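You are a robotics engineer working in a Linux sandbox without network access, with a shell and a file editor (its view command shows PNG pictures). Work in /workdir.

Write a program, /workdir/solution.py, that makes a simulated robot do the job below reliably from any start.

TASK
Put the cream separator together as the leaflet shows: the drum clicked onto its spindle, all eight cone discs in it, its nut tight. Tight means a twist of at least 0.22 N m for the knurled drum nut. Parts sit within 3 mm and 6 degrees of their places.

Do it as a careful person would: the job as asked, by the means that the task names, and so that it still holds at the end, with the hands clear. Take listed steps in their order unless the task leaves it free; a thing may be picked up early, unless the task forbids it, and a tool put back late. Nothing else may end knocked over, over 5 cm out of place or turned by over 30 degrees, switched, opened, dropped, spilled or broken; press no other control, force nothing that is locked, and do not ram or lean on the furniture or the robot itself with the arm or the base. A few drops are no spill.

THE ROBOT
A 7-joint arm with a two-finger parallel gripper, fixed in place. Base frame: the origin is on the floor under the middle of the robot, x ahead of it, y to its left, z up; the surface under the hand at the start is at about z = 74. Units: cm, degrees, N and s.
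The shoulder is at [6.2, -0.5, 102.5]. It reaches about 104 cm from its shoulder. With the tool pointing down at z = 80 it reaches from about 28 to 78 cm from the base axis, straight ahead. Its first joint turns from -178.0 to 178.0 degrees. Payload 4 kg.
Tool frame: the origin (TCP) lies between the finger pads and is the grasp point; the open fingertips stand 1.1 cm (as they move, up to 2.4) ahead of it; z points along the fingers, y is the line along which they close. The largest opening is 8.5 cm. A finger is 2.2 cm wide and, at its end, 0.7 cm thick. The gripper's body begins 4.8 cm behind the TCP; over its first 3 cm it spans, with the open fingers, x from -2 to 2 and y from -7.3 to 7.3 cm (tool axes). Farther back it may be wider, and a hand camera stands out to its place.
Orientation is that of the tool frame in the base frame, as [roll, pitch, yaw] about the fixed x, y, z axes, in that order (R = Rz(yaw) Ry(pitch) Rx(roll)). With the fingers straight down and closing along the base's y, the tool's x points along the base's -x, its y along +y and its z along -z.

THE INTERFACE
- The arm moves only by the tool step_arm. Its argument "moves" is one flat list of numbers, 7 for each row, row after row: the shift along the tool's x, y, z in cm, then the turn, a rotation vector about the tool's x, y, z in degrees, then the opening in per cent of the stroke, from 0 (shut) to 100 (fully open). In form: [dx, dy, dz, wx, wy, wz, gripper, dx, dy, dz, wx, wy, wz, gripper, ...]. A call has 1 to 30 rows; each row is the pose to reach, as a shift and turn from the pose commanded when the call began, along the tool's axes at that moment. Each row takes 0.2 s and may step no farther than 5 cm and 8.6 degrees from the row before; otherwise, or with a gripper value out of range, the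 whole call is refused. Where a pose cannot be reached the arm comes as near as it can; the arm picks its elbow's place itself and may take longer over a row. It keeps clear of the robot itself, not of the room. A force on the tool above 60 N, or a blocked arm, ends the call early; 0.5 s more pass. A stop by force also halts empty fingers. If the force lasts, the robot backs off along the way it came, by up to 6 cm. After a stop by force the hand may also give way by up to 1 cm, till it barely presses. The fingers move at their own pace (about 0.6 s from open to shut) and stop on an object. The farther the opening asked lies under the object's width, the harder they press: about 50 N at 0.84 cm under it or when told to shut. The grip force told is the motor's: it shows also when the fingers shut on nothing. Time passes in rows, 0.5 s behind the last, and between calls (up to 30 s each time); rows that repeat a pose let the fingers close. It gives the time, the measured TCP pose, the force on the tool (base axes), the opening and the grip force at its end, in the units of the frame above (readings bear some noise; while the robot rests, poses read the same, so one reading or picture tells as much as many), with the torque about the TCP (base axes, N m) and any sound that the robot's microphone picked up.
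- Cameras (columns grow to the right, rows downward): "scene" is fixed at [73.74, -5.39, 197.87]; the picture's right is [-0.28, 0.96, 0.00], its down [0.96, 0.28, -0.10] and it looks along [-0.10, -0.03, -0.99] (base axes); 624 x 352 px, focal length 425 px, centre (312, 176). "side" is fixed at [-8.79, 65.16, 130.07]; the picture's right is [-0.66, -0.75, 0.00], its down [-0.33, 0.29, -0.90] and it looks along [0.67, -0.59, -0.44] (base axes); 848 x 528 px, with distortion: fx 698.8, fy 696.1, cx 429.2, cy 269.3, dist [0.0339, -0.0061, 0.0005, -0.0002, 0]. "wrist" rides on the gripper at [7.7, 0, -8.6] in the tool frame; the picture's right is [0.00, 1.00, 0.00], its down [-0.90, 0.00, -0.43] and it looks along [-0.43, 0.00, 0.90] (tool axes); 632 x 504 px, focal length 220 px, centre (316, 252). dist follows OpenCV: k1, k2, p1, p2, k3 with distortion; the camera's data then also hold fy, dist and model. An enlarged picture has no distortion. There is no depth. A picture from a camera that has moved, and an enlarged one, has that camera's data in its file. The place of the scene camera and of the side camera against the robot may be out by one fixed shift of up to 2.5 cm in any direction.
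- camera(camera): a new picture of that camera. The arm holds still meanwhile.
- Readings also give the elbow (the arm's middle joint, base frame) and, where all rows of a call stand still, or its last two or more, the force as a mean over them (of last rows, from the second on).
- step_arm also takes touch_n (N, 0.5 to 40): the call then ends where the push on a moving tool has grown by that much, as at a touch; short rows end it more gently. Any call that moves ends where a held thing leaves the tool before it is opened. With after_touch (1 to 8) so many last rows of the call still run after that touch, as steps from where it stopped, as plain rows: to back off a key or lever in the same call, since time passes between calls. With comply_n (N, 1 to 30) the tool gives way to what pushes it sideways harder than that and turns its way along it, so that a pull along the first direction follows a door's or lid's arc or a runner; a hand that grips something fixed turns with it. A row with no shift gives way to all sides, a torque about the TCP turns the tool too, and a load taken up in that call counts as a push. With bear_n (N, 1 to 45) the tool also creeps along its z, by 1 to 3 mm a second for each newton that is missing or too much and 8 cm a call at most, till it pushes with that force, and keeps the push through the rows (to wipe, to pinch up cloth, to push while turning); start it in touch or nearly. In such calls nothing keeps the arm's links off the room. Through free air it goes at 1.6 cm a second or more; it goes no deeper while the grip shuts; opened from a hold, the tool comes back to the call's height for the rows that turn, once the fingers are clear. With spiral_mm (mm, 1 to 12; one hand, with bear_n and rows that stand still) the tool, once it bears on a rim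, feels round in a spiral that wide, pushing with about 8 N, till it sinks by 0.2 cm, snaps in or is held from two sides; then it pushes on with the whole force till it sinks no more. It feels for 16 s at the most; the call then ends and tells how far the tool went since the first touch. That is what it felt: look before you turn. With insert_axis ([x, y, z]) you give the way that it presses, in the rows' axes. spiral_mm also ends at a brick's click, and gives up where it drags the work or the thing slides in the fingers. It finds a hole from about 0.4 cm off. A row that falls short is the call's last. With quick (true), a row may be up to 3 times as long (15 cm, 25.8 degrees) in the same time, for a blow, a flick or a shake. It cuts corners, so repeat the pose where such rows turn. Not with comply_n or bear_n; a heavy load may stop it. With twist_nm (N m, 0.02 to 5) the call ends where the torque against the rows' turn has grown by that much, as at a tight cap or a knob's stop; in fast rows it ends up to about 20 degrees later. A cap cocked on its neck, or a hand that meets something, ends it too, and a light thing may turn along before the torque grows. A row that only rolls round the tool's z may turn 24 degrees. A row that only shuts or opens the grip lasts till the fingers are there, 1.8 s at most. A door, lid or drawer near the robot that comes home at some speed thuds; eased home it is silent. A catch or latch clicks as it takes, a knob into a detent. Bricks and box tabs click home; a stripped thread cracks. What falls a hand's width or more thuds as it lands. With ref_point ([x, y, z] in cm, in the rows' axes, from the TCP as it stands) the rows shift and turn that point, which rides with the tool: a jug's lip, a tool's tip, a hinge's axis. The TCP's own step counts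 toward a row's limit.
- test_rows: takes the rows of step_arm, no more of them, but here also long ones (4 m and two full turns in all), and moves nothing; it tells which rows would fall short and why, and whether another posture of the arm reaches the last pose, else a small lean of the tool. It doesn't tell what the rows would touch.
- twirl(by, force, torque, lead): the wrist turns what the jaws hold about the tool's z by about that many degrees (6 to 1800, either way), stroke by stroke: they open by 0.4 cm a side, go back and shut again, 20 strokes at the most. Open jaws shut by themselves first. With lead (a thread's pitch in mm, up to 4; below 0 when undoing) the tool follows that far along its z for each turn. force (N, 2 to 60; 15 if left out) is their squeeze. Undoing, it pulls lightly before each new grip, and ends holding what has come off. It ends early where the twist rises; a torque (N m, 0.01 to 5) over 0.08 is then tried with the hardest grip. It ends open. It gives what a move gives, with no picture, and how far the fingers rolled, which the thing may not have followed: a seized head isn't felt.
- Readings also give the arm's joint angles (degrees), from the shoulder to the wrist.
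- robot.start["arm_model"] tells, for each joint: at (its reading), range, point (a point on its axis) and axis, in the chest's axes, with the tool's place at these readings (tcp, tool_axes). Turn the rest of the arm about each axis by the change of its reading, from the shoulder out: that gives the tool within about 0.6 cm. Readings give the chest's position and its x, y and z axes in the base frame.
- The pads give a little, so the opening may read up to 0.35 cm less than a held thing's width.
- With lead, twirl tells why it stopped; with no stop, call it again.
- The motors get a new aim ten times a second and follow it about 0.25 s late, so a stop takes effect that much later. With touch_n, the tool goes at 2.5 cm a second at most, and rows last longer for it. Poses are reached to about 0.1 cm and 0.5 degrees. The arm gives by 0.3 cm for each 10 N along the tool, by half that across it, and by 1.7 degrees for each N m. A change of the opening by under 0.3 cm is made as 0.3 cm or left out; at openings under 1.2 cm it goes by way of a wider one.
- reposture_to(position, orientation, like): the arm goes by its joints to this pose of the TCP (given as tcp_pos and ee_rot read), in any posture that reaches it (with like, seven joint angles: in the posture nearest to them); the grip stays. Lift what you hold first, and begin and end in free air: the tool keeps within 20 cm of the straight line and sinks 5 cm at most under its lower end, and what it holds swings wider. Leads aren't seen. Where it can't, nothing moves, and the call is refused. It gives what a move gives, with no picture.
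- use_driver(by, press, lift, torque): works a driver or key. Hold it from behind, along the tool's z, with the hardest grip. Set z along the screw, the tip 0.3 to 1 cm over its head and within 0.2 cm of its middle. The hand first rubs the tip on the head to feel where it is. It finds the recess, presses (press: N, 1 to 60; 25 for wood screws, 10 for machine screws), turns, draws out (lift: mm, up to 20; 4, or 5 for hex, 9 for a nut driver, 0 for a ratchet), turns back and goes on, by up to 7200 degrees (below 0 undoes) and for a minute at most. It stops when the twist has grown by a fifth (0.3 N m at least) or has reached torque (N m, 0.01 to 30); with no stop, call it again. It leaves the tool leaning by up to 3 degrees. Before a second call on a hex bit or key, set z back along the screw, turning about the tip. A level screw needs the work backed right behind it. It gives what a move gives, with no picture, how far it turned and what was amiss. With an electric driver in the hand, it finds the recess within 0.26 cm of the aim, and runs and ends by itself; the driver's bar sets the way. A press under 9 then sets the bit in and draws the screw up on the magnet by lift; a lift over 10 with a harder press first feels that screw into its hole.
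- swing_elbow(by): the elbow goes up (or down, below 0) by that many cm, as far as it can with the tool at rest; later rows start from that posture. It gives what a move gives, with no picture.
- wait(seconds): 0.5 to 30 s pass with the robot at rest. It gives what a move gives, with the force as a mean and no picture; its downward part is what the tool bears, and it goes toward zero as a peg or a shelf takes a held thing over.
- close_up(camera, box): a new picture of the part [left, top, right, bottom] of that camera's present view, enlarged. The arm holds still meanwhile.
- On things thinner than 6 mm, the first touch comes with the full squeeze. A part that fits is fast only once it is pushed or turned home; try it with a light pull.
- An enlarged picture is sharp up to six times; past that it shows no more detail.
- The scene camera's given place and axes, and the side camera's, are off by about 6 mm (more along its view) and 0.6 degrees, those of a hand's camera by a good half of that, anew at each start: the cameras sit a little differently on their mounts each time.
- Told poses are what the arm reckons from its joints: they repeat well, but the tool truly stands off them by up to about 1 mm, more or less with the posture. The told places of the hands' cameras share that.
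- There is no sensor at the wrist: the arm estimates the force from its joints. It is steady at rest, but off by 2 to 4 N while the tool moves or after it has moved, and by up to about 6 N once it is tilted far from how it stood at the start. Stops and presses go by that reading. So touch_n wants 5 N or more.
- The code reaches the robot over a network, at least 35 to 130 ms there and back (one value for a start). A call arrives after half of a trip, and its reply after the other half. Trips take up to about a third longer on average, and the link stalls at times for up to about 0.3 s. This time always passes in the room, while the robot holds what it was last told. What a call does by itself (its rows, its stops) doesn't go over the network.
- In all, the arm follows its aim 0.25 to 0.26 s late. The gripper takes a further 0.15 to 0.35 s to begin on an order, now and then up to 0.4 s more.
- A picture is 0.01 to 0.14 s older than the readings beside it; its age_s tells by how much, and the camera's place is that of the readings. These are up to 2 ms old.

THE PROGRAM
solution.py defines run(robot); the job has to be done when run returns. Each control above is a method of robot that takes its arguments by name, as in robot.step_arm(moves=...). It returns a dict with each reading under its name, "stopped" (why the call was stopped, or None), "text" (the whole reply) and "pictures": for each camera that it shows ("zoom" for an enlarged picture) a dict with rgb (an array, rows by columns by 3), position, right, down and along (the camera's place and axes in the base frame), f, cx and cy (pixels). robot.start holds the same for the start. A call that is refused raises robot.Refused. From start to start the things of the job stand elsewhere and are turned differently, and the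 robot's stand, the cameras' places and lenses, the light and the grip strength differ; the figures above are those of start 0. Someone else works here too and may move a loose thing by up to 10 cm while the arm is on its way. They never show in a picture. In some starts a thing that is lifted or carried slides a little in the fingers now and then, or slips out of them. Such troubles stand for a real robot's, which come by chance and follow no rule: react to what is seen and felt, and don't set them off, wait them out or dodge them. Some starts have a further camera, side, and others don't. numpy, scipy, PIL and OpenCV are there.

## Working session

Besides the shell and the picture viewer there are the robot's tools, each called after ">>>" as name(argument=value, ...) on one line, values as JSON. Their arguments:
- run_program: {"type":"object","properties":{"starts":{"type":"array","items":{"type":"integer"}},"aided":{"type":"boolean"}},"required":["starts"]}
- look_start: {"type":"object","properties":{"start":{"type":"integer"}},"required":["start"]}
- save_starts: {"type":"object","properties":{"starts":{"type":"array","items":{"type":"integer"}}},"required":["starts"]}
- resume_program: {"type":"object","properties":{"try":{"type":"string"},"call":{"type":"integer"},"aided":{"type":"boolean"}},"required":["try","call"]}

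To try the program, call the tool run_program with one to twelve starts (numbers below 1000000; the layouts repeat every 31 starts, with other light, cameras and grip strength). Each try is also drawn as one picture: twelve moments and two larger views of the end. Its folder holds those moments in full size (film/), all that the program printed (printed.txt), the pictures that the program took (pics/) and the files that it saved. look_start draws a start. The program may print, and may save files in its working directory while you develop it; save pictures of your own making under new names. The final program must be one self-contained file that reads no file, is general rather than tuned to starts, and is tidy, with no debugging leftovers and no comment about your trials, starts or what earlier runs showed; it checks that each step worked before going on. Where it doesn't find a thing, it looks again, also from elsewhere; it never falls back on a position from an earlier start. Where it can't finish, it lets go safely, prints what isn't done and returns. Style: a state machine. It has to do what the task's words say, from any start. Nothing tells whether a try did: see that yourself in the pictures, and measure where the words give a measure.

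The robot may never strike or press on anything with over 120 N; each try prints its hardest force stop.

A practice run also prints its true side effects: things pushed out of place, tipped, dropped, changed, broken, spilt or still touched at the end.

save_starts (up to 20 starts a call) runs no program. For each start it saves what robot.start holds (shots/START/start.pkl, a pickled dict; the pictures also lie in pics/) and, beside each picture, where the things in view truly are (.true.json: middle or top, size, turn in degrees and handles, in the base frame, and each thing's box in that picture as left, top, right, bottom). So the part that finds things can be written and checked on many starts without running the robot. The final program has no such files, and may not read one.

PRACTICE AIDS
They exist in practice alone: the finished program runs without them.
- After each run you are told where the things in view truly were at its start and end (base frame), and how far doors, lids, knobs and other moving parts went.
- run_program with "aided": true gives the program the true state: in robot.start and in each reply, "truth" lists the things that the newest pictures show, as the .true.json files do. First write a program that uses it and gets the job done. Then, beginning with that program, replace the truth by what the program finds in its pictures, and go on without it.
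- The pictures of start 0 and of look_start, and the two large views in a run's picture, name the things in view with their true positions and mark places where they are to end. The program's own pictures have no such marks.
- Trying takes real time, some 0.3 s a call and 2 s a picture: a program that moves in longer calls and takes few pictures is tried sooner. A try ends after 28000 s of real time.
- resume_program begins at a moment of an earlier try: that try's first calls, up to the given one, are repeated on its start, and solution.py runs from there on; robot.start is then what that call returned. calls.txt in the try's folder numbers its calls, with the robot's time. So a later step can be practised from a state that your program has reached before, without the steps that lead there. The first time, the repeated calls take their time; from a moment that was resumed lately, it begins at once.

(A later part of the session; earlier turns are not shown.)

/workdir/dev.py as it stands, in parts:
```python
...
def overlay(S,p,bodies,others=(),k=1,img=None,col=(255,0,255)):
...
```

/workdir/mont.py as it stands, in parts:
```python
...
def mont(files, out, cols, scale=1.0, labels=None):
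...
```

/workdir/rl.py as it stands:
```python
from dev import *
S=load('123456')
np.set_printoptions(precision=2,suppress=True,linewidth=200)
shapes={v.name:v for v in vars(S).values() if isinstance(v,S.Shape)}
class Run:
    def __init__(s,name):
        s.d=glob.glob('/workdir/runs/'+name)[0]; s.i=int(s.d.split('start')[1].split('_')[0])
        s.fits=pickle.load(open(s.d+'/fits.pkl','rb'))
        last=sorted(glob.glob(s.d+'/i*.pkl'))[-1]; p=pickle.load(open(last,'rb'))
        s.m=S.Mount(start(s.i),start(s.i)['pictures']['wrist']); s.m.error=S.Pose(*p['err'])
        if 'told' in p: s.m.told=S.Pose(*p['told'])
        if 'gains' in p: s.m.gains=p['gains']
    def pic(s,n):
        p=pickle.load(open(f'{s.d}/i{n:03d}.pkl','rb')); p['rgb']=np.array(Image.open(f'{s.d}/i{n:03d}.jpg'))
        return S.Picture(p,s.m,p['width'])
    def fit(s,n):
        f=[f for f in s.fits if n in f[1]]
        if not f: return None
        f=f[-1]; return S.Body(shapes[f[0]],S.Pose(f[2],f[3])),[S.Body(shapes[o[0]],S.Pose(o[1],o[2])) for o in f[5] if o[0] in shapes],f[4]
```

>>> run_program(starts=[105,106,107,108,109,110,111,112,113,114])

```text
start 105: the program ran to its end; ended at 1194 s after 560 calls; force stops 0; side effects: none; picture: runs/032_start105/film.png
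truly, at the start (base frame, cm): rubber ring middle [56.8, 37.4, 76.0], turned -82.0 degrees; cone disc middle [38.5, 45.5, 77.1], turned -82.0 degrees; cone disc middle [39.7, 37.1, 77.1], turned -82.0 degrees; cone disc middle [40.8, 28.6, 77.1], turned -82.0 degrees; cone disc middle [42.0, 20.2, 77.1], turned -82.0 degrees; cone disc middle [46.9, 46.7, 77.1], turned -82.0 degrees; cone disc middle [48.1, 38.2, 77.1], turned -82.0 degrees; cone disc middle [49.3, 29.8, 77.1], turned -82.0 degrees; cone disc middle [50.4, 21.4, 77.1], turned -82.0 degrees; necked disc middle [55.3, 47.8, 77.8], turned -82.0 degrees; drum hood middle [39.2, -12.4, 78.4], turned 153.0 degrees; milk spout middle [63.8, -5.6, 78.2], turned -117.0 degrees; cream spout middle [61.9, -25.4, 75.8], turned 81.0 degrees; float chamber middle [40.6, -30.9, 75.9], turned -106.0 degrees; float middle [45.5, 56.8, 75.1], turned -67.0 degrees; milk tank middle [58.3, -50.2, 78.2], turned 96.0 degrees
truly, at the end (base frame, cm): rubber ring middle [53.5, 7.1, 82.8], turned -81.0 degrees; cone disc middle [53.4, 7.2, 88.4], turned -125.0 degrees; cone disc middle [53.4, 7.2, 87.2], turned -125.0 degrees; cone disc middle [53.4, 7.2, 86.0], turned -112.0 degrees; cone disc middle [53.4, 7.2, 84.7], turned -97.0 degrees; cone disc middle [53.4, 7.2, 87.8], turned -125.0 degrees; cone disc middle [53.4, 7.2, 86.5], turned -112.0 degrees; cone disc middle [53.4, 7.2, 85.4], turned -115.0 degrees; cone disc middle [53.4, 7.2, 84.1], turned -127.0 degrees; necked disc middle [53.4, 7.2, 89.7], turned -127.0 degrees; drum hood middle [53.4, 7.2, 87.4], turned -177.0 degrees; milk spout middle [52.5, 8.9, 87.7], turned -150.0 degrees; cream spout middle [52.5, 5.5, 92.9], turned -29.0 degrees; float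 chamber middle [53.5, 7.2, 95.8], turned -47.0 degrees; float middle [53.4, 7.2, 95.3], turned -113.0 degrees; milk tank middle [53.5, 7.2, 101.1], turned 111.0 degrees
approach: the drum base is not where it should be

start 106: the program ran to its end; ended at 1197 s after 562 calls; force stops 0; side effects: none; picture: runs/032_start106/film.png
truly, at the start (base frame, cm): rubber ring middle [70.5, 22.2, 76.0], turned -87.0 degrees; cone disc middle [53.1, 32.0, 77.1], turned -87.0 degrees; cone disc middle [53.4, 23.5, 77.1], turned -87.0 degrees; cone disc middle [53.8, 15.0, 77.1], turned -87.0 degrees; cone disc middle [54.2, 6.5, 77.1], turned -87.0 degrees; cone disc middle [61.6, 32.4, 77.1], turned -87.0 degrees; cone disc middle [61.9, 23.9, 77.1], turned -87.0 degrees; cone disc middle [62.3, 15.4, 77.1], turned -87.0 degrees; cone disc middle [62.7, 6.9, 77.1], turned -87.0 degrees; necked disc middle [70.0, 32.8, 77.8], turned -87.0 degrees; drum hood middle [39.8, -29.2, 78.4], turned 23.0 degrees; milk spout middle [71.1, -17.4, 78.2], turned -180.0 degrees; cream spout middle [62.8, -40.4, 75.8], turned 55.0 degrees; float chamber middle [40.6, -43.9, 75.9], turned -86.0 degrees; float middle [74.9, 13.8, 75.9], turned 2.0 degrees; milk tank middle [47.1, -61.9, 78.2], turned -95.0 degrees
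truly, at the end (base frame, cm): rubber ring middle [53.4, -7.9, 82.8], turned -87.0 degrees; cone disc middle [53.4, -7.8, 87.9], turned -134.0 degrees; cone disc middle [53.4, -7.8, 86.6], turned -133.0 degrees; cone disc middle [53.4, -7.8, 85.4], turned -114.0 degrees; cone disc middle [53.4, -7.9, 84.1], turned -72.0 degrees; cone disc middle [53.4, -7.8, 88.5], turned -134.0 degrees; cone disc middle [53.4, -7.8, 87.2], turned -117.0 degrees; cone disc middle [53.4, -7.8, 86.0], turned -117.0 degrees; cone disc middle [53.4, -7.8, 84.7], turned -102.0 degrees; necked disc middle [53.4, -7.8, 89.8], turned -133.0 degrees; drum hood middle [53.4, -7.8, 87.4], turned 53.0 degrees; milk spout middle [52.5, -6.1, 87.7], turned -150.0 degrees; cream spout middle [52.5, -9.6, 92.9], turned -28.0 degrees; float chamber middle [53.4, -7.8, 95.8], turned -45.0 degrees; float middle [53.3, -7.8, 95.3], turned -28.0 degrees; milk tank middle [53.4, -7.8, 101.1], turned -114.0 degrees
carry: the arm was stopped: stopped in row 19: the held thing left the tool; the commanded pose is now the measured one

start 107: the program ran to its end; ended at 1084 s after 508 calls; force stops 0; side effects: none; picture: runs/032_start107/film.png
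truly, at the start (base frame, cm): rubber ring middle [64.9, 47.2, 76.0], turned -70.0 degrees; cone disc middle [45.3, 51.3, 77.1], turned -70.0 degrees; cone disc middle [48.2, 43.3, 77.1], turned -70.0 degrees; cone disc middle [51.1, 35.3, 77.1], turned -70.0 degrees; cone disc middle [54.0, 27.3, 77.1], turned -70.0 degrees; cone disc middle [53.3, 54.2, 77.1], turned -70.0 degrees; cone disc middle [56.2, 46.2, 77.1], turned -70.0 degrees; cone disc middle [59.1, 38.2, 77.1], turned -70.0 degrees; cone disc middle [62.0, 30.2, 77.1], turned -70.0 degrees; necked disc middle [61.3, 57.1, 77.8], turned -70.0 degrees; drum hood middle [44.1, -8.3, 78.4], turned 74.0 degrees; milk spout middle [71.5, 3.1, 78.2], turned 54.0 degrees; cream spout middle [72.1, -21.1, 75.8], turned 175.0 degrees; float chamber middle [52.0, -21.8, 75.9], turned -92.0 degrees; float middle [45.4, 16.9, 75.1], turned -119.0 degrees; milk tank middle [50.6, -44.6, 78.2], turned -111.0 degrees
truly, at the end (base frame, cm): rubber ring middle [58.4, 12.3, 82.8], turned -177.0 degrees; cone disc middle [58.4, 12.1, 87.8], turned -100.0 degrees; cone disc middle [58.4, 12.1, 86.6], turned -100.0 degrees; cone disc middle [58.4, 12.2, 85.3], turned -85.0 degrees; cone disc middle [58.4, 12.1, 84.1], turned -86.0 degrees; cone disc middle [58.4, 12.1, 88.4], turned -100.0 degrees; cone disc middle [58.4, 12.2, 87.2], turned -97.0 degrees; cone disc middle [58.4, 12.2, 85.9], turned -85.0 degrees; cone disc middle [58.4, 12.1, 84.7], turned -92.0 degrees; necked disc middle [58.4, 12.2, 89.7], turned -100.0 degrees; drum hood middle [58.5, 12.2, 87.4], turned 104.0 degrees; milk spout middle [57.4, 13.8, 87.7], turned -148.0 degrees; cream spout middle [57.5, 10.5, 92.9], turned -28.0 degrees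; float chamber middle [58.4, 12.2, 95.8], turned -62.0 degrees; float middle [58.5, 12.2, 95.3], turned 121.0 degrees; milk tank middle [58.4, 12.3, 101.1], turned -36.0 degrees

start 108: the program ran to its end; ended at 1207 s after 605 calls; force stops 0; side effects: none; picture: runs/032_start108/film.png
truly, at the start (base frame, cm): rubber ring middle [72.4, 36.6, 76.0], turned -101.0 degrees; cone disc middle [57.6, 50.1, 77.1], turned -101.0 degrees; cone disc middle [56.1, 41.7, 77.1], turned -101.0 degrees; cone disc middle [54.5, 33.4, 77.1], turned -101.0 degrees; cone disc middle [53.0, 25.0, 77.1], turned -101.0 degrees; cone disc middle [66.0, 48.5, 77.1], turned -101.0 degrees; cone disc middle [64.4, 40.2, 77.1], turned -101.0 degrees; cone disc middle [62.9, 31.8, 77.1], turned -101.0 degrees; cone disc middle [61.3, 23.5, 77.1], turned -101.0 degrees; necked disc middle [74.3, 47.0, 77.8], turned -101.0 degrees; drum hood middle [50.6, -15.1, 78.4], turned -167.0 degrees; milk spout middle [74.9, 7.3, 78.2], turned -101.0 degrees; cream spout middle [74.0, -20.8, 75.8], turned 93.0 degrees; float chamber middle [46.0, -30.2, 75.9], turned -81.0 degrees; float middle [38.7, 27.6, 75.1], turned 3.0 degrees; milk tank middle [60.3, -49.5, 78.2], turned -174.0 degrees
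truly, at the end (base frame, cm): rubber ring middle [58.4, 7.1, 82.8], turned -144.0 degrees; cone disc middle [58.4, 7.2, 88.4], turned -145.0 degrees; cone disc middle [58.4, 7.2, 87.1], turned -131.0 degrees; cone disc middle [58.4, 7.2, 86.0], turned -131.0 degrees; cone disc middle [58.4, 7.2, 84.7], turned -143.0 degrees; cone disc middle [58.4, 7.2, 87.7], turned -130.0 degrees; cone disc middle [58.4, 7.2, 86.5], turned -131.0 degrees; cone disc middle [58.4, 7.2, 85.4], turned -131.0 degrees; cone disc middle [58.4, 7.2, 84.1], turned -117.0 degrees; necked disc middle [58.4, 7.2, 89.8], turned -130.0 degrees; drum hood middle [58.3, 7.1, 87.4], turned -140.0 degrees; milk spout middle [57.5, 8.9, 87.7], turned -151.0 degrees; cream spout middle [57.5, 5.5, 92.9], turned -30.0 degrees; float chamber middle [58.4, 7.2, 95.8], turned -31.0 degrees; float middle [58.4, 7.2, 95.3], turned -27.0 degrees; milk tank middle [58.5, 7.3, 101.1], turned -52.0 degrees
grasp: the milk tank does not sit right in the fingers

start 109: the program ran to its end; ended at 1189 s after 574 calls; force stops 0; side effects: none; picture: runs/032_start109/film.png
truly, at the start (base frame, cm): rubber ring middle [54.1, 36.6, 76.0], turned -81.0 degrees; cone disc middle [35.7, 44.4, 77.1], turned -81.0 degrees; cone disc middle [37.0, 36.0, 77.1], turned -81.0 degrees; cone disc middle [38.3, 27.6, 77.1], turned -81.0 degrees; cone disc middle [39.6, 19.2, 77.1], turned -81.0 degrees; cone disc middle [44.1, 45.7, 77.1], turned -81.0 degrees; cone disc middle [45.4, 37.3, 77.1], turned -81.0 degrees; cone disc middle [46.7, 28.9, 77.1], turned -81.0 degrees; cone disc middle [48.0, 20.5, 77.1], turned -81.0 degrees; necked disc middle [52.5, 47.0, 77.8], turned -81.0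 degrees; drum hood middle [33.8, -18.7, 78.4], turned -24.0 degrees; milk spout middle [53.0, -16.3, 78.2], turned -90.0 degrees; cream spout middle [63.2, -33.6, 75.8], turned 78.0 degrees; float chamber middle [36.6, -32.5, 75.9], turned -95.0 degrees; float middle [60.4, 6.7, 75.1], turned -155.0 degrees; milk tank middle [52.2, -50.8, 78.2], turned -88.0 degrees
truly, at the end (base frame, cm): rubber ring middle [48.3, 2.2, 82.8], turned -79.0 degrees; cone disc middle [48.4, 2.2, 88.4], turned -126.0 degrees; cone disc middle [48.4, 2.2, 87.2], turned -127.0 degrees; cone disc middle [48.4, 2.2, 85.9], turned -124.0 degrees; cone disc middle [48.4, 2.2, 84.7], turned -94.0 degrees; cone disc middle [48.4, 2.2, 87.8], turned -126.0 degrees; cone disc middle [48.4, 2.2, 86.6], turned -111.0 degrees; cone disc middle [48.4, 2.2, 85.3], turned -123.0 degrees; cone disc middle [48.4, 2.2, 84.1], turned -94.0 degrees; necked disc middle [48.4, 2.2, 89.8], turned 152.0 degrees; drum hood middle [48.4, 2.2, 87.4], turned 21.0 degrees; milk spout middle [47.4, 3.9, 87.7], turned -149.0 degrees; cream spout middle [47.4, 0.5, 92.9], turned -30.0 degrees; float chamber middle [48.5, 2.2, 95.8], turned -50.0 degrees; float middle [48.5, 2.2, 95.3], turned -124.0 degrees; milk tank middle [48.5, 2.2, 101.1], turned -57.0 degrees
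carry: the arm was stopped: stopped in row 6: the held thing left the tool; the commanded pose is now the measured one

start 110: the program ran to its end; ended at 1129 s after 540 calls; force stops 0; side effects: none; picture: runs/032_start110/film.png
truly, at the start (base frame, cm): rubber ring middle [74.3, 32.8, 76.0], turned -85.0 degrees; cone disc middle [56.4, 41.8, 77.1], turned -85.0 degrees; cone disc middle [57.2, 33.3, 77.1], turned -85.0 degrees; cone disc middle [57.9, 24.9, 77.1], turned -85.0 degrees; cone disc middle [58.7, 16.4, 77.1], turned -85.0 degrees; cone disc middle [64.9, 42.5, 77.1], turned -85.0 degrees; cone disc middle [65.6, 34.1, 77.1], turned -85.0 degrees; cone disc middle [66.4, 25.6, 77.1], turned -85.0 degrees; cone disc middle [67.1, 17.1, 77.1], turned -85.0 degrees; necked disc middle [73.4, 43.3, 77.8], turned -85.0 degrees; drum hood middle [44.0, -18.4, 78.4], turned -91.0 degrees; milk spout middle [62.4, -16.1, 78.2], turned -91.0 degrees; cream spout middle [71.5, -33.7, 75.8], turned 80.0 degrees; float chamber middle [47.0, -33.0, 75.9], turned -88.0 degrees; float middle [70.4, -0.7, 75.1], turned 102.0 degrees; milk tank middle [60.6, -53.4, 78.2], turned 6.0 degrees
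truly, at the end (base frame, cm): rubber ring middle [58.5, 2.3, 82.8], turned 152.0 degrees; cone disc middle [58.4, 2.2, 87.7], turned -111.0 degrees; cone disc middle [58.4, 2.2, 86.5], turned -111.0 degrees; cone disc middle [58.4, 2.2, 85.3], turned -101.0 degrees; cone disc middle [58.4, 2.2, 84.1], turned -40.0 degrees; cone disc middle [58.4, 2.2, 88.3], turned -112.0 degrees; cone disc middle [58.4, 2.2, 87.1], turned -111.0 degrees; cone disc middle [58.4, 2.2, 85.9], turned -106.0 degrees; cone disc middle [58.4, 2.2, 84.7], turned -101.0 degrees; necked disc middle [58.4, 2.2, 89.7], turned -114.0 degrees; drum hood middle [58.5, 2.2, 87.4], turned -61.0 degrees; milk spout middle [57.4, 3.9, 87.7], turned -149.0 degrees; cream spout middle [57.4, 0.5, 92.9], turned -31.0 degrees; float chamber middle [58.5, 2.1, 95.8], turned -43.0 degrees; float middle [58.5, 2.2, 95.3], turned 162.0 degrees; milk tank middle [58.5, 2.1, 101.1], turned 94.0 degrees

start 111: the program ran to its end; ended at 1080 s after 536 calls; force stops 0; side effects: none; picture: runs/032_start111/film.png
truly, at the start (base frame, cm): rubber ring middle [60.4, 37.4, 76.0], turned -80.0 degrees; cone disc middle [41.7, 44.8, 77.1], turned -80.0 degrees; cone disc middle [43.3, 36.4, 77.1], turned -80.0 degrees; cone disc middle [44.8, 28.1, 77.1], turned -80.0 degrees; cone disc middle [46.3, 19.7, 77.1], turned -80.0 degrees; cone disc middle [50.1, 46.3, 77.1], turned -80.0 degrees; cone disc middle [51.6, 37.9, 77.1], turned -80.0 degrees; cone disc middle [53.1, 29.6, 77.1], turned -80.0 degrees; cone disc middle [54.7, 21.2, 77.1], turned -80.0 degrees; necked disc middle [58.5, 47.8, 77.8], turned -80.0 degrees; drum hood middle [53.8, -13.0, 78.4], turned 98.0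 degrees; milk spout middle [71.9, -9.9, 78.2], turned 124.0 degrees; cream spout middle [75.4, -33.6, 75.8], turned 52.0 degrees; float chamber middle [45.6, -29.8, 75.9], turned -69.0 degrees; float middle [72.6, 19.7, 75.1], turned 107.0 degrees; milk tank middle [52.1, -52.6, 78.2], turned -88.0 degrees
truly, at the end (base frame, cm): rubber ring middle [58.4, 2.2, 82.8], turned -154.0 degrees; cone disc middle [58.4, 2.2, 88.4], turned -139.0 degrees; cone disc middle [58.4, 2.2, 87.1], turned -120.0 degrees; cone disc middle [58.4, 2.2, 86.0], turned -121.0 degrees; cone disc middle [58.4, 2.2, 84.7], turned -112.0 degrees; cone disc middle [58.4, 2.2, 87.7], turned -123.0 degrees; cone disc middle [58.4, 2.2, 86.5], turned -121.0 degrees; cone disc middle [58.4, 2.2, 85.3], turned -110.0 degrees; cone disc middle [58.4, 2.2, 84.1], turned -115.0 degrees; necked disc middle [58.4, 2.2, 89.8], turned -125.0 degrees; drum hood middle [58.4, 2.2, 87.4], turned 113.0 degrees; milk spout middle [57.5, 3.9, 87.7], turned -151.0 degrees; cream spout middle [57.4, 0.6, 92.9], turned -33.0 degrees; float chamber middle [58.4, 2.2, 95.8], turned -23.0 degrees; float middle [58.5, 2.1, 95.3], turned 92.0 degrees; milk tank middle [58.4, 2.2, 101.1], turned -13.0 degrees

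start 112: the program ran to its end; ended at 1143 s after 542 calls; force stops 0; side effects: none; picture: runs/032_start112/film.png
truly, at the start (base frame, cm): rubber ring middle [67.6, 26.6, 76.0], turned -91.0 degrees; cone disc middle [50.8, 37.5, 77.1], turned -91.0 degrees; cone disc middle [50.6, 29.0, 77.1], turned -91.0 degrees; cone disc middle [50.5, 20.5, 77.1], turned -91.0 degrees; cone disc middle [50.3, 12.0, 77.1], turned -91.0 degrees; cone disc middle [59.3, 37.3, 77.1], turned -91.0 degrees; cone disc middle [59.1, 28.8, 77.1], turned -91.0 degrees; cone disc middle [59.0, 20.3, 77.1], turned -91.0 degrees; cone disc middle [58.8, 11.8, 77.1], turned -91.0 degrees; necked disc middle [67.8, 37.1, 77.8], turned -91.0 degrees; drum hood middle [56.5, -27.5, 78.4], turned 124.0 degrees; milk spout middle [82.5, -22.0, 78.2], turned 74.0 degrees; cream spout middle [68.4, -41.6, 75.8], turned -89.0 degrees; float chamber middle [44.4, -45.4, 75.9], turned -102.0 degrees; float middle [70.3, -0.1, 75.1], turned 2.0 degrees; milk tank middle [74.2, -63.2, 78.2], turned -120.0 degrees
truly, at the end (base frame, cm): rubber ring middle [58.3, -7.8, 82.8], turned -164.0 degrees; cone disc middle [58.4, -7.8, 88.4], turned -137.0 degrees; cone disc middle [58.4, -7.8, 87.1], turned -122.0 degrees; cone disc middle [58.4, -7.8, 86.0], turned -122.0 degrees; cone disc middle [58.4, -7.8, 84.7], turned -110.0 degrees; cone disc middle [58.4, -7.8, 87.7], turned -119.0 degrees; cone disc middle [58.4, -7.8, 86.5], turned -122.0 degrees; cone disc middle [58.4, -7.8, 85.3], turned -108.0 degrees; cone disc middle [58.4, -7.8, 84.1], turned -106.0 degrees; necked disc middle [58.4, -7.8, 89.8], turned -121.0 degrees; drum hood middle [58.3, -7.8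, 87.4], turned 154.0 degrees; milk spout middle [57.5, -6.2, 87.7], turned -151.0 degrees; cream spout middle [57.5, -9.6, 92.9], turned -29.0 degrees; float chamber middle [58.4, -7.9, 95.8], turned -57.0 degrees; float middle [58.3, -7.9, 95.3], turned 2.0 degrees; milk tank middle [58.4, -7.9, 101.1], turned -74.0 degrees

start 113: the program ran to its end; ended at 1702 s after 718 calls; force stops 0; side effects: none; picture: runs/032_start113/film.png
truly, at the start (base frame, cm): rubber ring middle [65.7, 38.7, 76.0], turned -76.0 degrees; cone disc middle [46.7, 44.7, 77.1], turned -76.0 degrees; cone disc middle [48.8, 36.5, 77.1], turned -76.0 degrees; cone disc middle [50.9, 28.3, 77.1], turned -76.0 degrees; cone disc middle [52.9, 20.0, 77.1], turned -76.0 degrees; cone disc middle [54.9, 46.8, 77.1], turned -76.0 degrees; cone disc middle [57.0, 38.6, 77.1], turned -76.0 degrees; cone disc middle [59.1, 30.4, 77.1], turned -76.0 degrees; cone disc middle [61.2, 22.1, 77.1], turned -76.0 degrees; necked disc middle [63.1, 48.9, 77.8], turned -76.0 degrees; drum hood middle [42.5, -3.9, 78.4], turned -149.0 degrees; milk spout middle [63.0, -16.3, 78.2], turned -90.0 degrees; cream spout middle [74.1, -32.3, 75.8], turned 94.0 degrees; float chamber middle [47.7, -33.1, 75.9], turned -88.0 degrees; float middle [48.8, 9.9, 75.1], turned -124.0 degrees; milk tank middle [61.1, -51.4, 78.2], turned -89.0 degrees
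truly, at the end (base frame, cm): rubber ring middle [58.3, 2.2, 82.8], turned 165.0 degrees; cone disc middle [58.4, 2.2, 87.8], turned -122.0 degrees; cone disc middle [58.4, 2.2, 86.6], turned -122.0 degrees; cone disc middle [58.4, 2.2, 85.3], turned -101.0 degrees; cone disc middle [58.4, 2.2, 84.1], turned -105.0 degrees; cone disc middle [58.4, 2.2, 88.4], turned -121.0 degrees; cone disc middle [58.4, 2.2, 87.2], turned -121.0 degrees; cone disc middle [58.4, 2.2, 85.9], turned -104.0 degrees; cone disc middle [58.4, 2.2, 84.7], turned -105.0 degrees; necked disc middle [58.4, 2.2, 89.7], turned -121.0 degrees; drum hood middle [58.4, 2.2, 87.4], turned -148.0 degrees; milk spout middle [57.4, 3.9, 87.7], turned -149.0 degrees; cream spout middle [57.5, 0.5, 92.9], turned -29.0 degrees; float chamber middle [58.5, 2.2, 95.8], turned -43.0 degrees; float middle [58.5, 2.2, 95.3], turned 146.0 degrees; milk tank middle [58.4, 2.2, 101.1], turned 1.0 degrees
grasp: the arm was stopped: stopped in row 4: the force on the tool changed by as much as was asked; the commanded pose now lies on the row's line, as far along as the tool got
approach: the drum base has moved
plan: no hold was found for the drum base
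search: the cream spout was not found

start 114: the program ran to its end; ended at 1211 s after 569 calls; force stops 0; side effects: none; picture: runs/032_start114/film.png
truly, at the start (base frame, cm): rubber ring middle [62.9, 28.8, 76.0], turned -100.0 degrees; cone disc middle [48.0, 42.2, 77.1], turned -100.0 degrees; cone disc middle [46.5, 33.9, 77.1], turned -100.0 degrees; cone disc middle [45.0, 25.5, 77.1], turned -100.0 degrees; cone disc middle [43.5, 17.1, 77.1], turned -100.0 degrees; cone disc middle [56.4, 40.7, 77.1], turned -100.0 degrees; cone disc middle [54.9, 32.3, 77.1], turned -100.0 degrees; cone disc middle [53.4, 24.0, 77.1], turned -100.0 degrees; cone disc middle [51.9, 15.6, 77.1], turned -100.0 degrees; necked disc middle [64.8, 39.2, 77.8], turned -100.0 degrees; drum hood middle [37.2, -18.2, 78.4], turned -120.0 degrees; milk spout middle [59.8, -10.8, 78.2], turned -109.0 degrees; cream spout middle [69.4, -34.5, 75.8], turned 92.0 degrees; float chamber middle [38.6, -33.6, 75.9], turned -91.0 degrees; float middle [33.8, 43.2, 75.1], turned -123.0 degrees; milk tank middle [45.0, -52.3, 78.2], turned -87.0 degrees
truly, at the end (base frame, cm): rubber ring middle [48.4, 2.3, 82.7], turned -68.0 degrees; cone disc middle [48.4, 2.2, 88.4], turned -143.0 degrees; cone disc middle [48.4, 2.2, 87.1], turned -127.0 degrees; cone disc middle [48.4, 2.2, 85.9], turned -125.0 degrees; cone disc middle [48.4, 2.2, 84.7], turned -120.0 degrees; cone disc middle [48.4, 2.2, 87.7], turned -128.0 degrees; cone disc middle [48.4, 2.2, 86.5], turned -127.0 degrees; cone disc middle [48.4, 2.2, 85.3], turned -117.0 degrees; cone disc middle [48.4, 2.2, 84.1], turned -125.0 degrees; necked disc middle [48.4, 2.2, 89.7], turned -113.0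 degrees; drum hood middle [48.3, 2.3, 87.4], turned -87.0 degrees; milk spout middle [47.5, 3.9, 87.7], turned -151.0 degrees; cream spout middle [47.5, 0.5, 92.9], turned -30.0 degrees; float chamber middle [48.5, 2.1, 95.8], turned -45.0 degrees; float middle [48.4, 2.1, 95.3], turned -168.0 degrees; milk tank middle [48.5, 2.1, 101.1], turned -37.0 degrees
carry: the arm was stopped: stopped in row 7: the held thing left the tool; the commanded pose is now the measured one
```

```bash
cd /workdir && python sm.py '032*' | sed 's/\[-0.11 0. 0. \]; //g' | cut -c1-700; grep -c BUG runs/032_*/log.txt
```

```text
032_start105 stop(drum base); !approach: the drum base is not where it should be @(c54) i21; heard snap; tight; tight
032_start106 stop(drum base); heard thud | stopp; !carry: the arm was stopped: stopped in row 19: the held thing le @(c43) i17; stop(drum base); heard snap; tight; tight
032_start107 heard snap; tight; tight
032_start108 stop(drum base); catch(drum); catch(drum); catch(drum); stop(drum base); heard snap; tight; tight; !grasp: the milk tank does not sit right in the fingers @(c524) i144
032_start109 stop(drum base); heard snap; heard thud | stopp; !carry: the arm was stopped: stopped in row 6: the held thing lef @(c289) i83; tight; tight
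032_start110 heard snap; stop(drum nut); tight; tight
032_start111 stop(drum base); heard snap; tight; tight
032_start112 stop(drum base); heard snap; tight; tight
032_start113 stop(drum base); !grasp: the arm was stopped: stopped in row 4: the force on the t @(c37) i16; stop(drum base); !approach: the drum base has moved @(c71) i33; !plan: no hold was found for the drum base @(c106) i45; stop(drum base); stop(drum base); heard snap; tight; tight; !search: the cream spout was not found @(c547) i165
032_start114 stop(drum base); heard snap; tight; tight; heard thud | stopp; !carry: the arm was stopped: stopped in row 7: the held thing lef @(c496) i135
runs/032_start105/log.txt:0
runs/032_start106/log.txt:0
runs/032_start107/log.txt:0
runs/032_start108/log.txt:0
runs/032_start109/log.txt:0
runs/032_start110/log.txt:0
runs/032_start111/log.txt:0
runs/032_start112/log.txt:0
runs/032_start113/log.txt:0
runs/032_start114/log.txt:0
```

```bash
cd /workdir && for s in 105 106 107 108 109 110 111 112 113 114; do echo $s $(grep -c " twirl" runs/032_start$s/log.txt) $(grep "^STOP" runs/032_start$s/log.txt | grep -i "torque\|twist" | cut -c1-140 | tail -2); grep "fit plug\|fit drum nut" runs/032_start$s/log.txt | awk '/fit drum nut/{n=$0} /fit plug/{p=$0} END{print n; print p}' | cut -c1-140; done
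```

```text
105 14 STOP the twist at the wrist rose to the torque asked for [-0.25, 0.06, 0.28] STOP the twist at the wrist rose to the torque asked for [-0.02, -0.19, 0.18]
  fit drum nut i[107] sup 0.95 q0.59 n87 p[53.51  7.28 19.16] rel[ 0.   -0.   19.09] moved[ 0.  0. -0.] tilt 179.6
  fit plug i[154] sup 0.97 q0.66 n97 p[53.64  7.3  23.15] rel[ 0.13  0.02 23.09] moved[ 0.13  0.02 -0.11] tilt 0.5
106 14 STOP the twist at the wrist rose to the torque asked for [-0.11, -0.46, -0.08] STOP the twist at the wrist rose to the torque asked for [0.0, -0.25, 0.04]
  fit drum nut i[109] sup 0.94 q0.60 n88 p[53.48 -7.78 19.11] rel[ 0.02  0.04 19.09] moved[ 0.  0. -0.] tilt 179.7
  fit plug i[156] sup 1.00 q0.71 n104 p[53.51 -7.79 23.19] rel[ 0.05  0.03 23.18] moved[ 0.05  0.03 -0.02] tilt 0.4
107 14 STOP the twist at the wrist rose to the torque asked for [-0.03, -0.07, 0.05] STOP the twist at the wrist rose to the torque asked for [-0.2, -0.1, 0.05]
  fit drum nut i[88] sup 0.99 q0.63 n88 p[58.41 12.21 19.14] rel[-0.03 -0.04 19.14] moved[ 0.  0. -0.] tilt 179.5
  fit plug i[135] sup 0.99 q0.71 n99 p[58.5  12.36 23.15] rel[ 0.06  0.12 23.16] moved[ 0.06  0.12 -0.04] tilt 0.5
108 14 STOP the twist at the wrist rose to the torque asked for [-0.17, 0.09, 0.11] STOP the twist at the wrist rose to the torque asked for [-0.09, -0.1, -0.12]
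  fit drum nut i[106] sup 0.98 q0.58 n88 p[58.33  7.16 19.09] rel[-0.01 -0.01 19.02] moved[-0.   -0.   -0.02] tilt 179.4
  fit plug i[165] sup 0.98 q0.67 n98 p[58.47  7.24 23.15] rel[ 0.13  0.08 23.08] moved[ 0.13  0.08 -0.12] tilt 0.2
109 14 STOP the twist at the wrist rose to the torque asked for [0.04, 0.22, -0.04] STOP the twist at the wrist rose to the torque asked for [-0.1, -0.08, -0.05]
  fit drum nut i[109] sup 0.88 q0.59 n88 p[48.42  2.22 19.15] rel[-0.04 -0.04 19.11] moved[-0.   -0.   -0.01] tilt 179.7
  fit plug i[156] sup 0.98 q0.68 n105 p[48.57  2.31 23.22] rel[ 0.1   0.06 23.18] moved[ 0.1   0.06 -0.02] tilt 0.1
110 14 STOP the twist at the wrist rose to the torque asked for [0.0, 0.12, 0.09] STOP the twist at the wrist rose to the torque asked for [0.0, -0.08, 0.01]
  fit drum nut i[94] sup 1.00 q0.65 n87 p[58.3   2.18 19.14] rel[-0.06 -0.02 19.1 ] moved[-0.  0. -0.] tilt 179.6
  fit plug i[143, 144, 145] sup 0.98 q0.70 n288 p[58.49  2.22 23.37] rel[ 0.13  0.02 23.33] moved[0.13 0.02 0.13] tilt 1.6
111 14 STOP the twist at the wrist rose to the torque asked for [-0.01, 0.11, -0.07] STOP the twist at the wrist rose to the torque asked for [0.15, -0.26, -0.04]
  fit drum nut i[97] sup 0.99 q0.66 n88 p[58.36  2.21 19.12] rel[-0.02  0.01 19.08] moved[ 0.   -0.   -0.01] tilt 179.7
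  fit plug i[144] sup 0.98 q0.72 n103 p[58.46  2.19 23.2 ] rel[ 0.07 -0.02 23.15] moved[ 0.07 -0.02 -0.05] tilt 0.1
112 14 STOP the twist at the wrist rose to the torque asked for [-0.1, 0.01, -0.08] STOP the twist at the wrist rose to the torque asked for [0.02, 0.19, -0.14]
  fit drum nut i[97] sup 0.98 q0.61 n88 p[58.41 -7.82 19.21] rel[ 0.02  0.08 19.13] moved[-0.   -0.   -0.01] tilt 179.7
  fit plug i[144] sup 1.00 q0.71 n103 p[58.44 -7.92 23.26] rel[ 0.05 -0.02 23.18] moved[ 0.05 -0.02 -0.02] tilt 0.6
113 14 STOP the twist at the wrist rose to the torque asked for [-0.2, 0.37, -0.01] STOP the twist at the wrist rose to the torque asked for [-0.07, 0.43, -0.15]
  fit drum nut i[151] sup 0.95 q0.60 n87 p[58.5   2.3  18.95] rel[-0.08 -0.02 18.98] moved[-0.   -0.01 -0.02] tilt 179.5
  fit plug i[218] sup 0.99 q0.66 n100 p[58.69  2.33 23.06] rel[ 0.11  0.01 23.08] moved[ 0.11  0.01 -0.12] tilt 0.8
114 14 STOP the twist at the wrist rose to the torque asked for [0.02, 0.24, 0.02] STOP the twist at the wrist rose to the torque asked for [0.07, 0.12, 0.04]
  fit drum nut i[97] sup 1.00 q0.61 n87 p[48.46  2.16 19.1 ] rel[-0.02 -0.06 19.02] moved[-0.   -0.   -0.01] tilt 179.2
  fit plug i[156] sup 0.99 q0.66 n100 p[48.59  2.17 23.16] rel[ 0.12 -0.06 23.07] moved[ 0.12 -0.06 -0.13] tilt 0.5
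```

```bash
cd /workdir && sed -n '44,135p' runs/032_start108/log.txt | cut -c1-230
```

```text
  fit cone disc i[1, 2, 3, 4, 5] sup 0.86 q0.48 n441 p[64.4  40.2   1.91] rel[ 6.06 33.03  1.84] moved[ 0.   -0.   -0.09] tilt 0.1
  fit near 11s drum base i[3, 4, 2] sup 0.67 q0.38 n895 p[51.31 -2.95  4.23] rel[ -7.03 -10.12   4.16] moved[ 0.77 -3.23  4.23] tilt 107.2
  mount [-0.09  0.12 -0.15] [-0.36 -0.17 -0.17] housing [58.34  7.17 74.07] label -180 [('milk tank', [60.0, -50.0], 0), ('milk spout', [77.0, 7.0], 0), ('cream spout', [72.0, -21.0], 0), ('float chamber', [46.0, -30.0], 0), ('nec
CHOOSE drum base (c24)
  c25 t76 step_16  p[47.52 11.65 19.98] e[0.02 0.05 0.02] 0.3 F[ 2 -1  0] w0.00/36 q[  0  20 -27 108  24  48 -59] 
  c27 t79 step_14  p[44.44  1.24 21.36] e[ 0.01  0.05 -0.01] 0.3 F[ 2  0 -1] w0.00/35 q[-27  11 -33 116  10  42 -10] mean force: [1.64, -0.24, -0.67]
  c29 t82 step_14  p[48.16 -9.02 19.89] e[ 0.04 -0.   -0.07] 0.3 F[1 0 0] w0.00/35 q[-46  22 -38 108  10  45  27] 
  fit drum base i[11, 12, 13] sup 0.92 q0.56 n803 p[51.3  -2.93  4.17] rel[ -7.04 -10.1    4.1 ] moved[-0.02  0.05  0.09] tilt 106.7
  fit drum base i[11, 12, 13] sup 0.92 q0.56 n803 p[51.3  -2.93  4.17] rel[ -7.04 -10.1    4.1 ] moved[-0.02  0.05  0.09] tilt 106.7
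PLAN drum base (c30)
  plan final=False drum base side 150 lean 106 r0 h6.2 tilt 106>106 | [48.66 42.15 78.08] side 180 drop 0.0 rise 4.0 cost 8.9 1.6 cpu 1.1
APPROACH drum base (c30)
  c31 t92 step_26  p[49.08  2.68 18.01] e[-0.03  0.08  0.01] 0.3 F[ 2 -1 -1] w2.60/0 q[-48  22 -56 127  39  15  76] mean force: [2.64, -0.98, -1.23]
  near drum base i14 0.56
  c33 t96 step_3 {'touch_n': 12} p[49.11  2.54  9.78] e[ 0.   -0.06  0.01] 0.3 F[2 0 0] w2.60/0 q[-10  26  -8 134  44 -10  72] 
  fit drum base i[15] sup 0.92 q0.54 n250 p[51.31 -2.97  4.14] rel[ -7.03 -10.14   4.06] moved[ 0.01 -0.03  0.05] tilt 106.4
  c35 t98 step_2 {'touch_n': 12} p[49.11  2.49  6.22] e[ 0.   -0.07 -0.05] 0.3 F[ 3  0 -1] w2.60/0 q[ -2  32   2 136  38 -19  78] 
  fit drum base i[15, 16] sup 0.94 q0.54 n408 p[51.31 -2.96  4.15] rel[ -7.03 -10.13   4.08] moved[0.   0.   0.07] tilt 106.4
  fit drum base i[16] sup 0.96 q0.56 n160 p[51.33 -2.98  4.12] rel[ -7.01 -10.14   4.05] moved[ 0.02 -0.01  0.04] tilt 106.3
GRASP drum base (c36)
  c37 t100 step_1  p[49.09  2.61  6.02] e[-0.02  0.04  0.05] 0.2 F[ 2 -1  0] w2.60/0 q[ -2  33   3 136  37 -20  78] 
  c38 t101 step_6 {'touch_n': 9} p[49.12  2.6   3.76] e[ 0.01  0.03 -0.01] 0.2 F[ 2 -1  0] w2.60/0 q[  0  37   6 137  34 -25  81] 
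  c39 t102 step_1  p[49.13  2.6   3.79] e[0.02 0.03 0.02] 0.2 F[ 2 -1  0] w2.60/0 q[  0  37   6 137  34 -25  81] 
  c40 t104 step_2  p[49.19  2.6   3.86] e[0.07 0.02 0.08] 0.3 F[ 3 -2  1] w1.55/40 q[  1  37   6 136  34 -24  81] mean force: [2.25, -1.4, 0.45]
  c41 t105 step_5  p[49.18  2.57  9.83] e[0.07 0.   0.06] 0.1 F[ 1  0 -2] w1.55/40 q[-10  26  -8 134  44  -9  71] 
  fit drum base i[17] sup 0.82 q0.43 n85 p[51.25 -2.95 10.  ] rel[ -7.09 -10.12   9.93] moved[-0.    0.07  0.04] tilt 106.6
  held [ 0.07 -0.09  0.04] 0.2
CARRY drum base (c43)
  c44 t113 step_30  p[44.26 46.02  8.05] e[0.07 0.04 0.04] 0.4 F[ 2  0 -4] w1.55/40 q[ 32  58 -42  68  38  67  66] 
SET drum base (c44)
  fit drum base i[18] sup 0.75 q0.46 n79 p[47.55 42.94 10.52] rel[-10.79  35.77  10.45] moved[-1.14  0.79  2.45] tilt 127.0
  SLID q 0.39 -> 0.46 [ 0.36 -0.04 -0.42]
  c47 t116 step_4  p[44.85 45.56  6.7 ] e[0.02 0.03 0.08] 0.1 F[ 0  1 -3] w1.55/40 q[ 18  66 -52  66  29  65  81] 
  c48 t117 step_1  p[44.84 45.45  6.57] e[ 0.02 -0.07 -0.02] 0.1 F[ 0  2 -3] w1.55/40 q[ 18  66 -52  66  29  65  81] 
  c49 t118 step_1  p[44.81 45.63  6.64] e[-0.    0.07  0.02] 0.1 F[ 0  2 -4] w1.55/40 q[ 18  66 -52  66  29  65  81] 
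  c50 t119 step_18 {'touch_n': 6.5} p[44.82 45.56  6.06] e[-0.01  0.03  2.79] 0.1 F[ 0  0 -5] w1.55/40 q[ 18  66 -52  66  29  64  81] stopped in row 4: the force on the tool changed by as much as was asked; the commanded pose now 
  c51 t120 step_3  p[44.83 45.5   7.3 ] e[ 0.01 -0.06  0.04] 0.1 F[ 2  1 -6] w1.55/40 q[ 18  65 -52  66  28  66  81] 
  fit drum base i[19] sup 0.74 q0.45 n80 p[48.59 42.1   8.04] rel[-9.76 34.94  7.97] moved[-0.07 -0.03  0.01] tilt 106.4
  c54 t122 step_1  p[44.81 45.54  6.61] e[ 0.03 -0.01 -0.  ] 0.2 F[ 1  1 -4] w1.55/40 q[ 18  66 -52  66  28  65  81] 
  c55 t124 step_17 {'touch_n': 6.5} p[44.77 45.53  5.91] e[-0.01 -0.02  2.6 ] 0.5 F[-1  0 -3] w1.55/40 q[ 18  66 -51  66  29  65  81] stopped in row 4: the force on the tool changed by as much as was asked; the commanded pose now 
  c56 t125 step_3  p[44.8  45.52  7.11] e[ 0.03 -0.01  0.  ] 0.1 F[ 0  0 -4] w1.55/40 q[ 18  65 -52  66  28  66  81] 
  fit drum base i[20] sup 0.75 q0.44 n79 p[48.53 42.09  7.87] rel[-9.81 34.92  7.79] moved[-0.   -0.03 -0.  ] tilt 106.4
  c59 t127 step_1  p[45.01 45.59  6.6 ] e[0.01 0.02 0.01] 0.3 F[ 0  1 -4] w1.55/40 q[ 18  66 -52  66  28  65  82] 
  c60 t129 step_18 {'touch_n': 6.5} p[45.02 45.55  5.77] e[ 0.02 -0.02  2.53] 0.4 F[ 1  0 -4] w1.55/40 q[ 18  67 -51  66  29  64  82] stopped in row 4: the force on the tool changed by as much as was asked; the commanded pose now 
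  c61 t130 step_3  p[45.03 45.55  6.98] e[0.01 0.   0.01] 0.1 F[ 0  0 -5] w1.55/40 q[ 18  66 -52  66  28  65  82] 
  fit drum base i[21] sup 0.89 q0.48 n84 p[49.12 42.12  5.99] rel[-9.22 34.95  5.92] moved[ 0.31 -0.03 -1.8 ] tilt 93.7
  SLID q 0.38 -> 0.48 [-0.17  0.08  0.41]
  c64 t132 step_3  p[44.58 45.71  7.04] e[ 0.02 -0.01  0.03] 0.2 F[ 1  0 -3] w1.55/40 q[ 26  60 -45  69  34  64  72] 
  c65 t136 step_19 {'touch_n': 6.5} p[44.49 45.75  4.65] e[-0.07  0.03  0.79] 0.4 F[0 0 0] w1.55/40 q[ 27  62 -44  70  35  62  71] stopped in row 15: the force on the tool changed by as much as was asked; the commanded pose now li
  held [ 0.6  -0.13 -0.82] 7.9
RELEASE drum base (c65)
  c66 t137 step_2  p[44.49 45.75  4.65] e[0. 0. 0.] 0.0 F[1 0 0] w2.51/0 q[ 27  62 -44  70  35  62  71] mean force: [0.76, -0.01, -0.52]
  c67 t138 step_3  p[44.52 45.73  8.66] e[ 0.03 -0.02  0.01] 0.1 F[-2 -1 -2] w2.51/0 q[ 26  59 -45  68  33  66  72] 
CHECK drum base (c67)
  fit drum base i[22] sup 0.74 q0.37 n146 p[48.57 42.25  4.1 ] rel[-9.77 35.08  4.03] moved[-0.09  0.1   0.02] tilt 106.3
PLAN drum base (c68)
  plan final=False drum base side 180 lean 58 r0 h7.2 tilt 106>0 | [44. 46. 74.] side 30 drop 0.0 rise 4.0 cost 4.6 6.0 cpu 0.6
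APPROACH drum base (c68)
  c69 t144 step_22  p[42.4  47.29 18.02] e[0.04 0.01 0.02] 0.6 F[ 4 -4  0] w2.79/0 q[ 65  60 -21  55  59  98  53] mean force: [3.92, -3.55, -0.46]
  near drum nut i23 0.91
  near cone disc i23 0.56
  near cone disc i23 0.78
  near cone disc i23 0.59
  near drum base i23 0.50
  c71 t148 step_3 {'touch_n': 12} p[42.4  47.27  8.99] e[ 0.04 -0.01 -0.02] 0.6 F[ 3 -3  0] w2.79/0 q[ 65  67 -21  57  60  92  46] 
  fit drum base i[24] sup 0.88 q0.54 n336 p[48.58 42.23  4.07] rel[-9.76 35.06  4.  ] moved[ 0.02 -0.03 -0.01] tilt 106.3
  c73 t151 step_2 {'touch_n': 12} p[42.47 47.31  5.5 ] e[ 0.02 -0.04 -0.01] 0.2 F[ 4 -1  1] w2.79/0 q[ 65  70 -20  57  61  89  44] 
  fit drum base i[24, 25] sup 0.90 q0.54 n559 p[48.59 42.23  4.07] rel[-9.76 35.06  4.  ] moved[ 0.01  0.   -0.01] tilt 106.3
  fit drum base i[25] sup 0.95 q0.60 n223 p[48.59 42.25  4.07] rel[-9.75 35.08  4.  ] moved[ 0.01  0.02 -0.01] tilt 106.3
GRASP drum base (c74)
  c75 t152 step_1  p[42.46 47.31  5.23] e[-0.   -0.06  0.02] 0.3 F[ 3 -3  1] w2.79/0 q[ 65  70 -20  57  61  89  43] 
  c76 t154 step_6 {'touch_n': 9} p[42.49 47.38  3.01] e[0.03 0.01 0.  ] 0.3 F[ 3 -3 -1] w2.79/0 q[ 65  72 -20  56  61  88  42] 
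  c77 t154 step_1  p[42.52 47.34  3.04] e[ 0.06 -0.03  0.03] 0.2 F[ 2 -3 -1] w2.79/0 q[ 66  72 -20  56  61  88  42] 
  c78 t156 step_2  p[42.5  47.33  3.03] e[ 0.02 -0.03  0.01] 0.2 F[ 2 -3  0] w1.55/40 q[ 66  72 -20  56  61  88  42] mean force: [1.93, -2.76, -0.61]
  c79 t157 step_5  p[42.47 47.39  8.99] e[ 0.01  0.02 -0.02] 0.2 F[ 4 -3 -3] w1.55/38 q[ 65  67 -22  57  61  92  45] 
  fit drum base i[26] sup 0.99 q0.69 n78 p[48.57 42.34 10.03] rel[-9.77 35.17  9.96] moved[0.   0.04 0.01] tilt 106.0
  held [ 0.08 -0.11 -0.03] 0.4
CARRY drum base (c81)
  c82 t165 step_30  p[18.95 62.68 10.46] e[-0.02  0.04 -0.03] 0.4 F[ 0  0 -4] w1.55/39 q[ 55  47 -32  90  34  27 -10] 
  c83 t170 step_22  p[42.96 45.54 11.91] e[0.05 0.02 0.02] 0.4 F[ 4  0 -2] w1.55/39 q[109  60  59 120  -9 -15 -56] mean force: [3.59, -0.63, -2.05]
SET drum base (c83)
  fit drum base i[27] sup 0.99 q0.66 n77 p[44.14 46.01  4.16] rel[-14.2   38.84   4.09] moved[ 0.08 -0.03  0.13] tilt 0.6
  c86 t173 step_1  p[42.88 45.56 11.05] e[-0.01  0.01 -0.02] 0.2 F[ 3 -2 -2] w1.55/39 q[109  61  58 119  -9 -14 -56] 
  c87 t177 step_17 {'touch_n': 6.5} p[42.91 45.62  7.81] e[0.02 0.07 0.06] 0.2 F[ 2 -2  0] w1.55/39 q[108  65  56 119 -12 -18 -58] 
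  held [ 0.23 -0.06 -0.04] 0.8
RELEASE drum base (c87)
  c88 t178 step_2  p[42.91 45.62  7.71] e[ 0.01  0.05 -0.06] 0.0 F[ 3 -1 -1] w2.79/0 q[108  65  56 119 -12 -18 -58] mean force: [2.93, -1.03, -0.73]
  c89 t179 step_3  p[42.89 45.6  11.96] e[-0.01  0.02 -0.01] 0.1 F[ 3 -1 -1] w2.79/0 q[109  59  58 120 -10 -14 -55] 
CHECK drum base (c89)
  fit drum base i[28] sup 0.97 q0.73 n240 p[44.02 46.03  0.  ] rel[-14.32  38.86  -0.07] moved[0.02 0.03 0.  ] tilt 0.2
PLAN drum base (c90)
  plan final=True drum base side 60 lean 0 r0 h8.5 tilt 0>0 | [58.34  7.17 80.37] side 15 drop 0.0 rise 5.5 cost 0.3 0.3 cpu 0.2
```

```bash
cd /workdir && cat > t47.py <<'EOF'
from rl import *
R=Run('032_start108'); ims=[]
for n in (17,18,19,21):
    p=R.pic(n); b=R.fit(n)[0]; ims.append(overlay(S,p,[b],k=1))
mont(ims,'v/a.png',2,1.1,[17,18,19,21])
EOF
python t47.py
```

```text
(no output)
```

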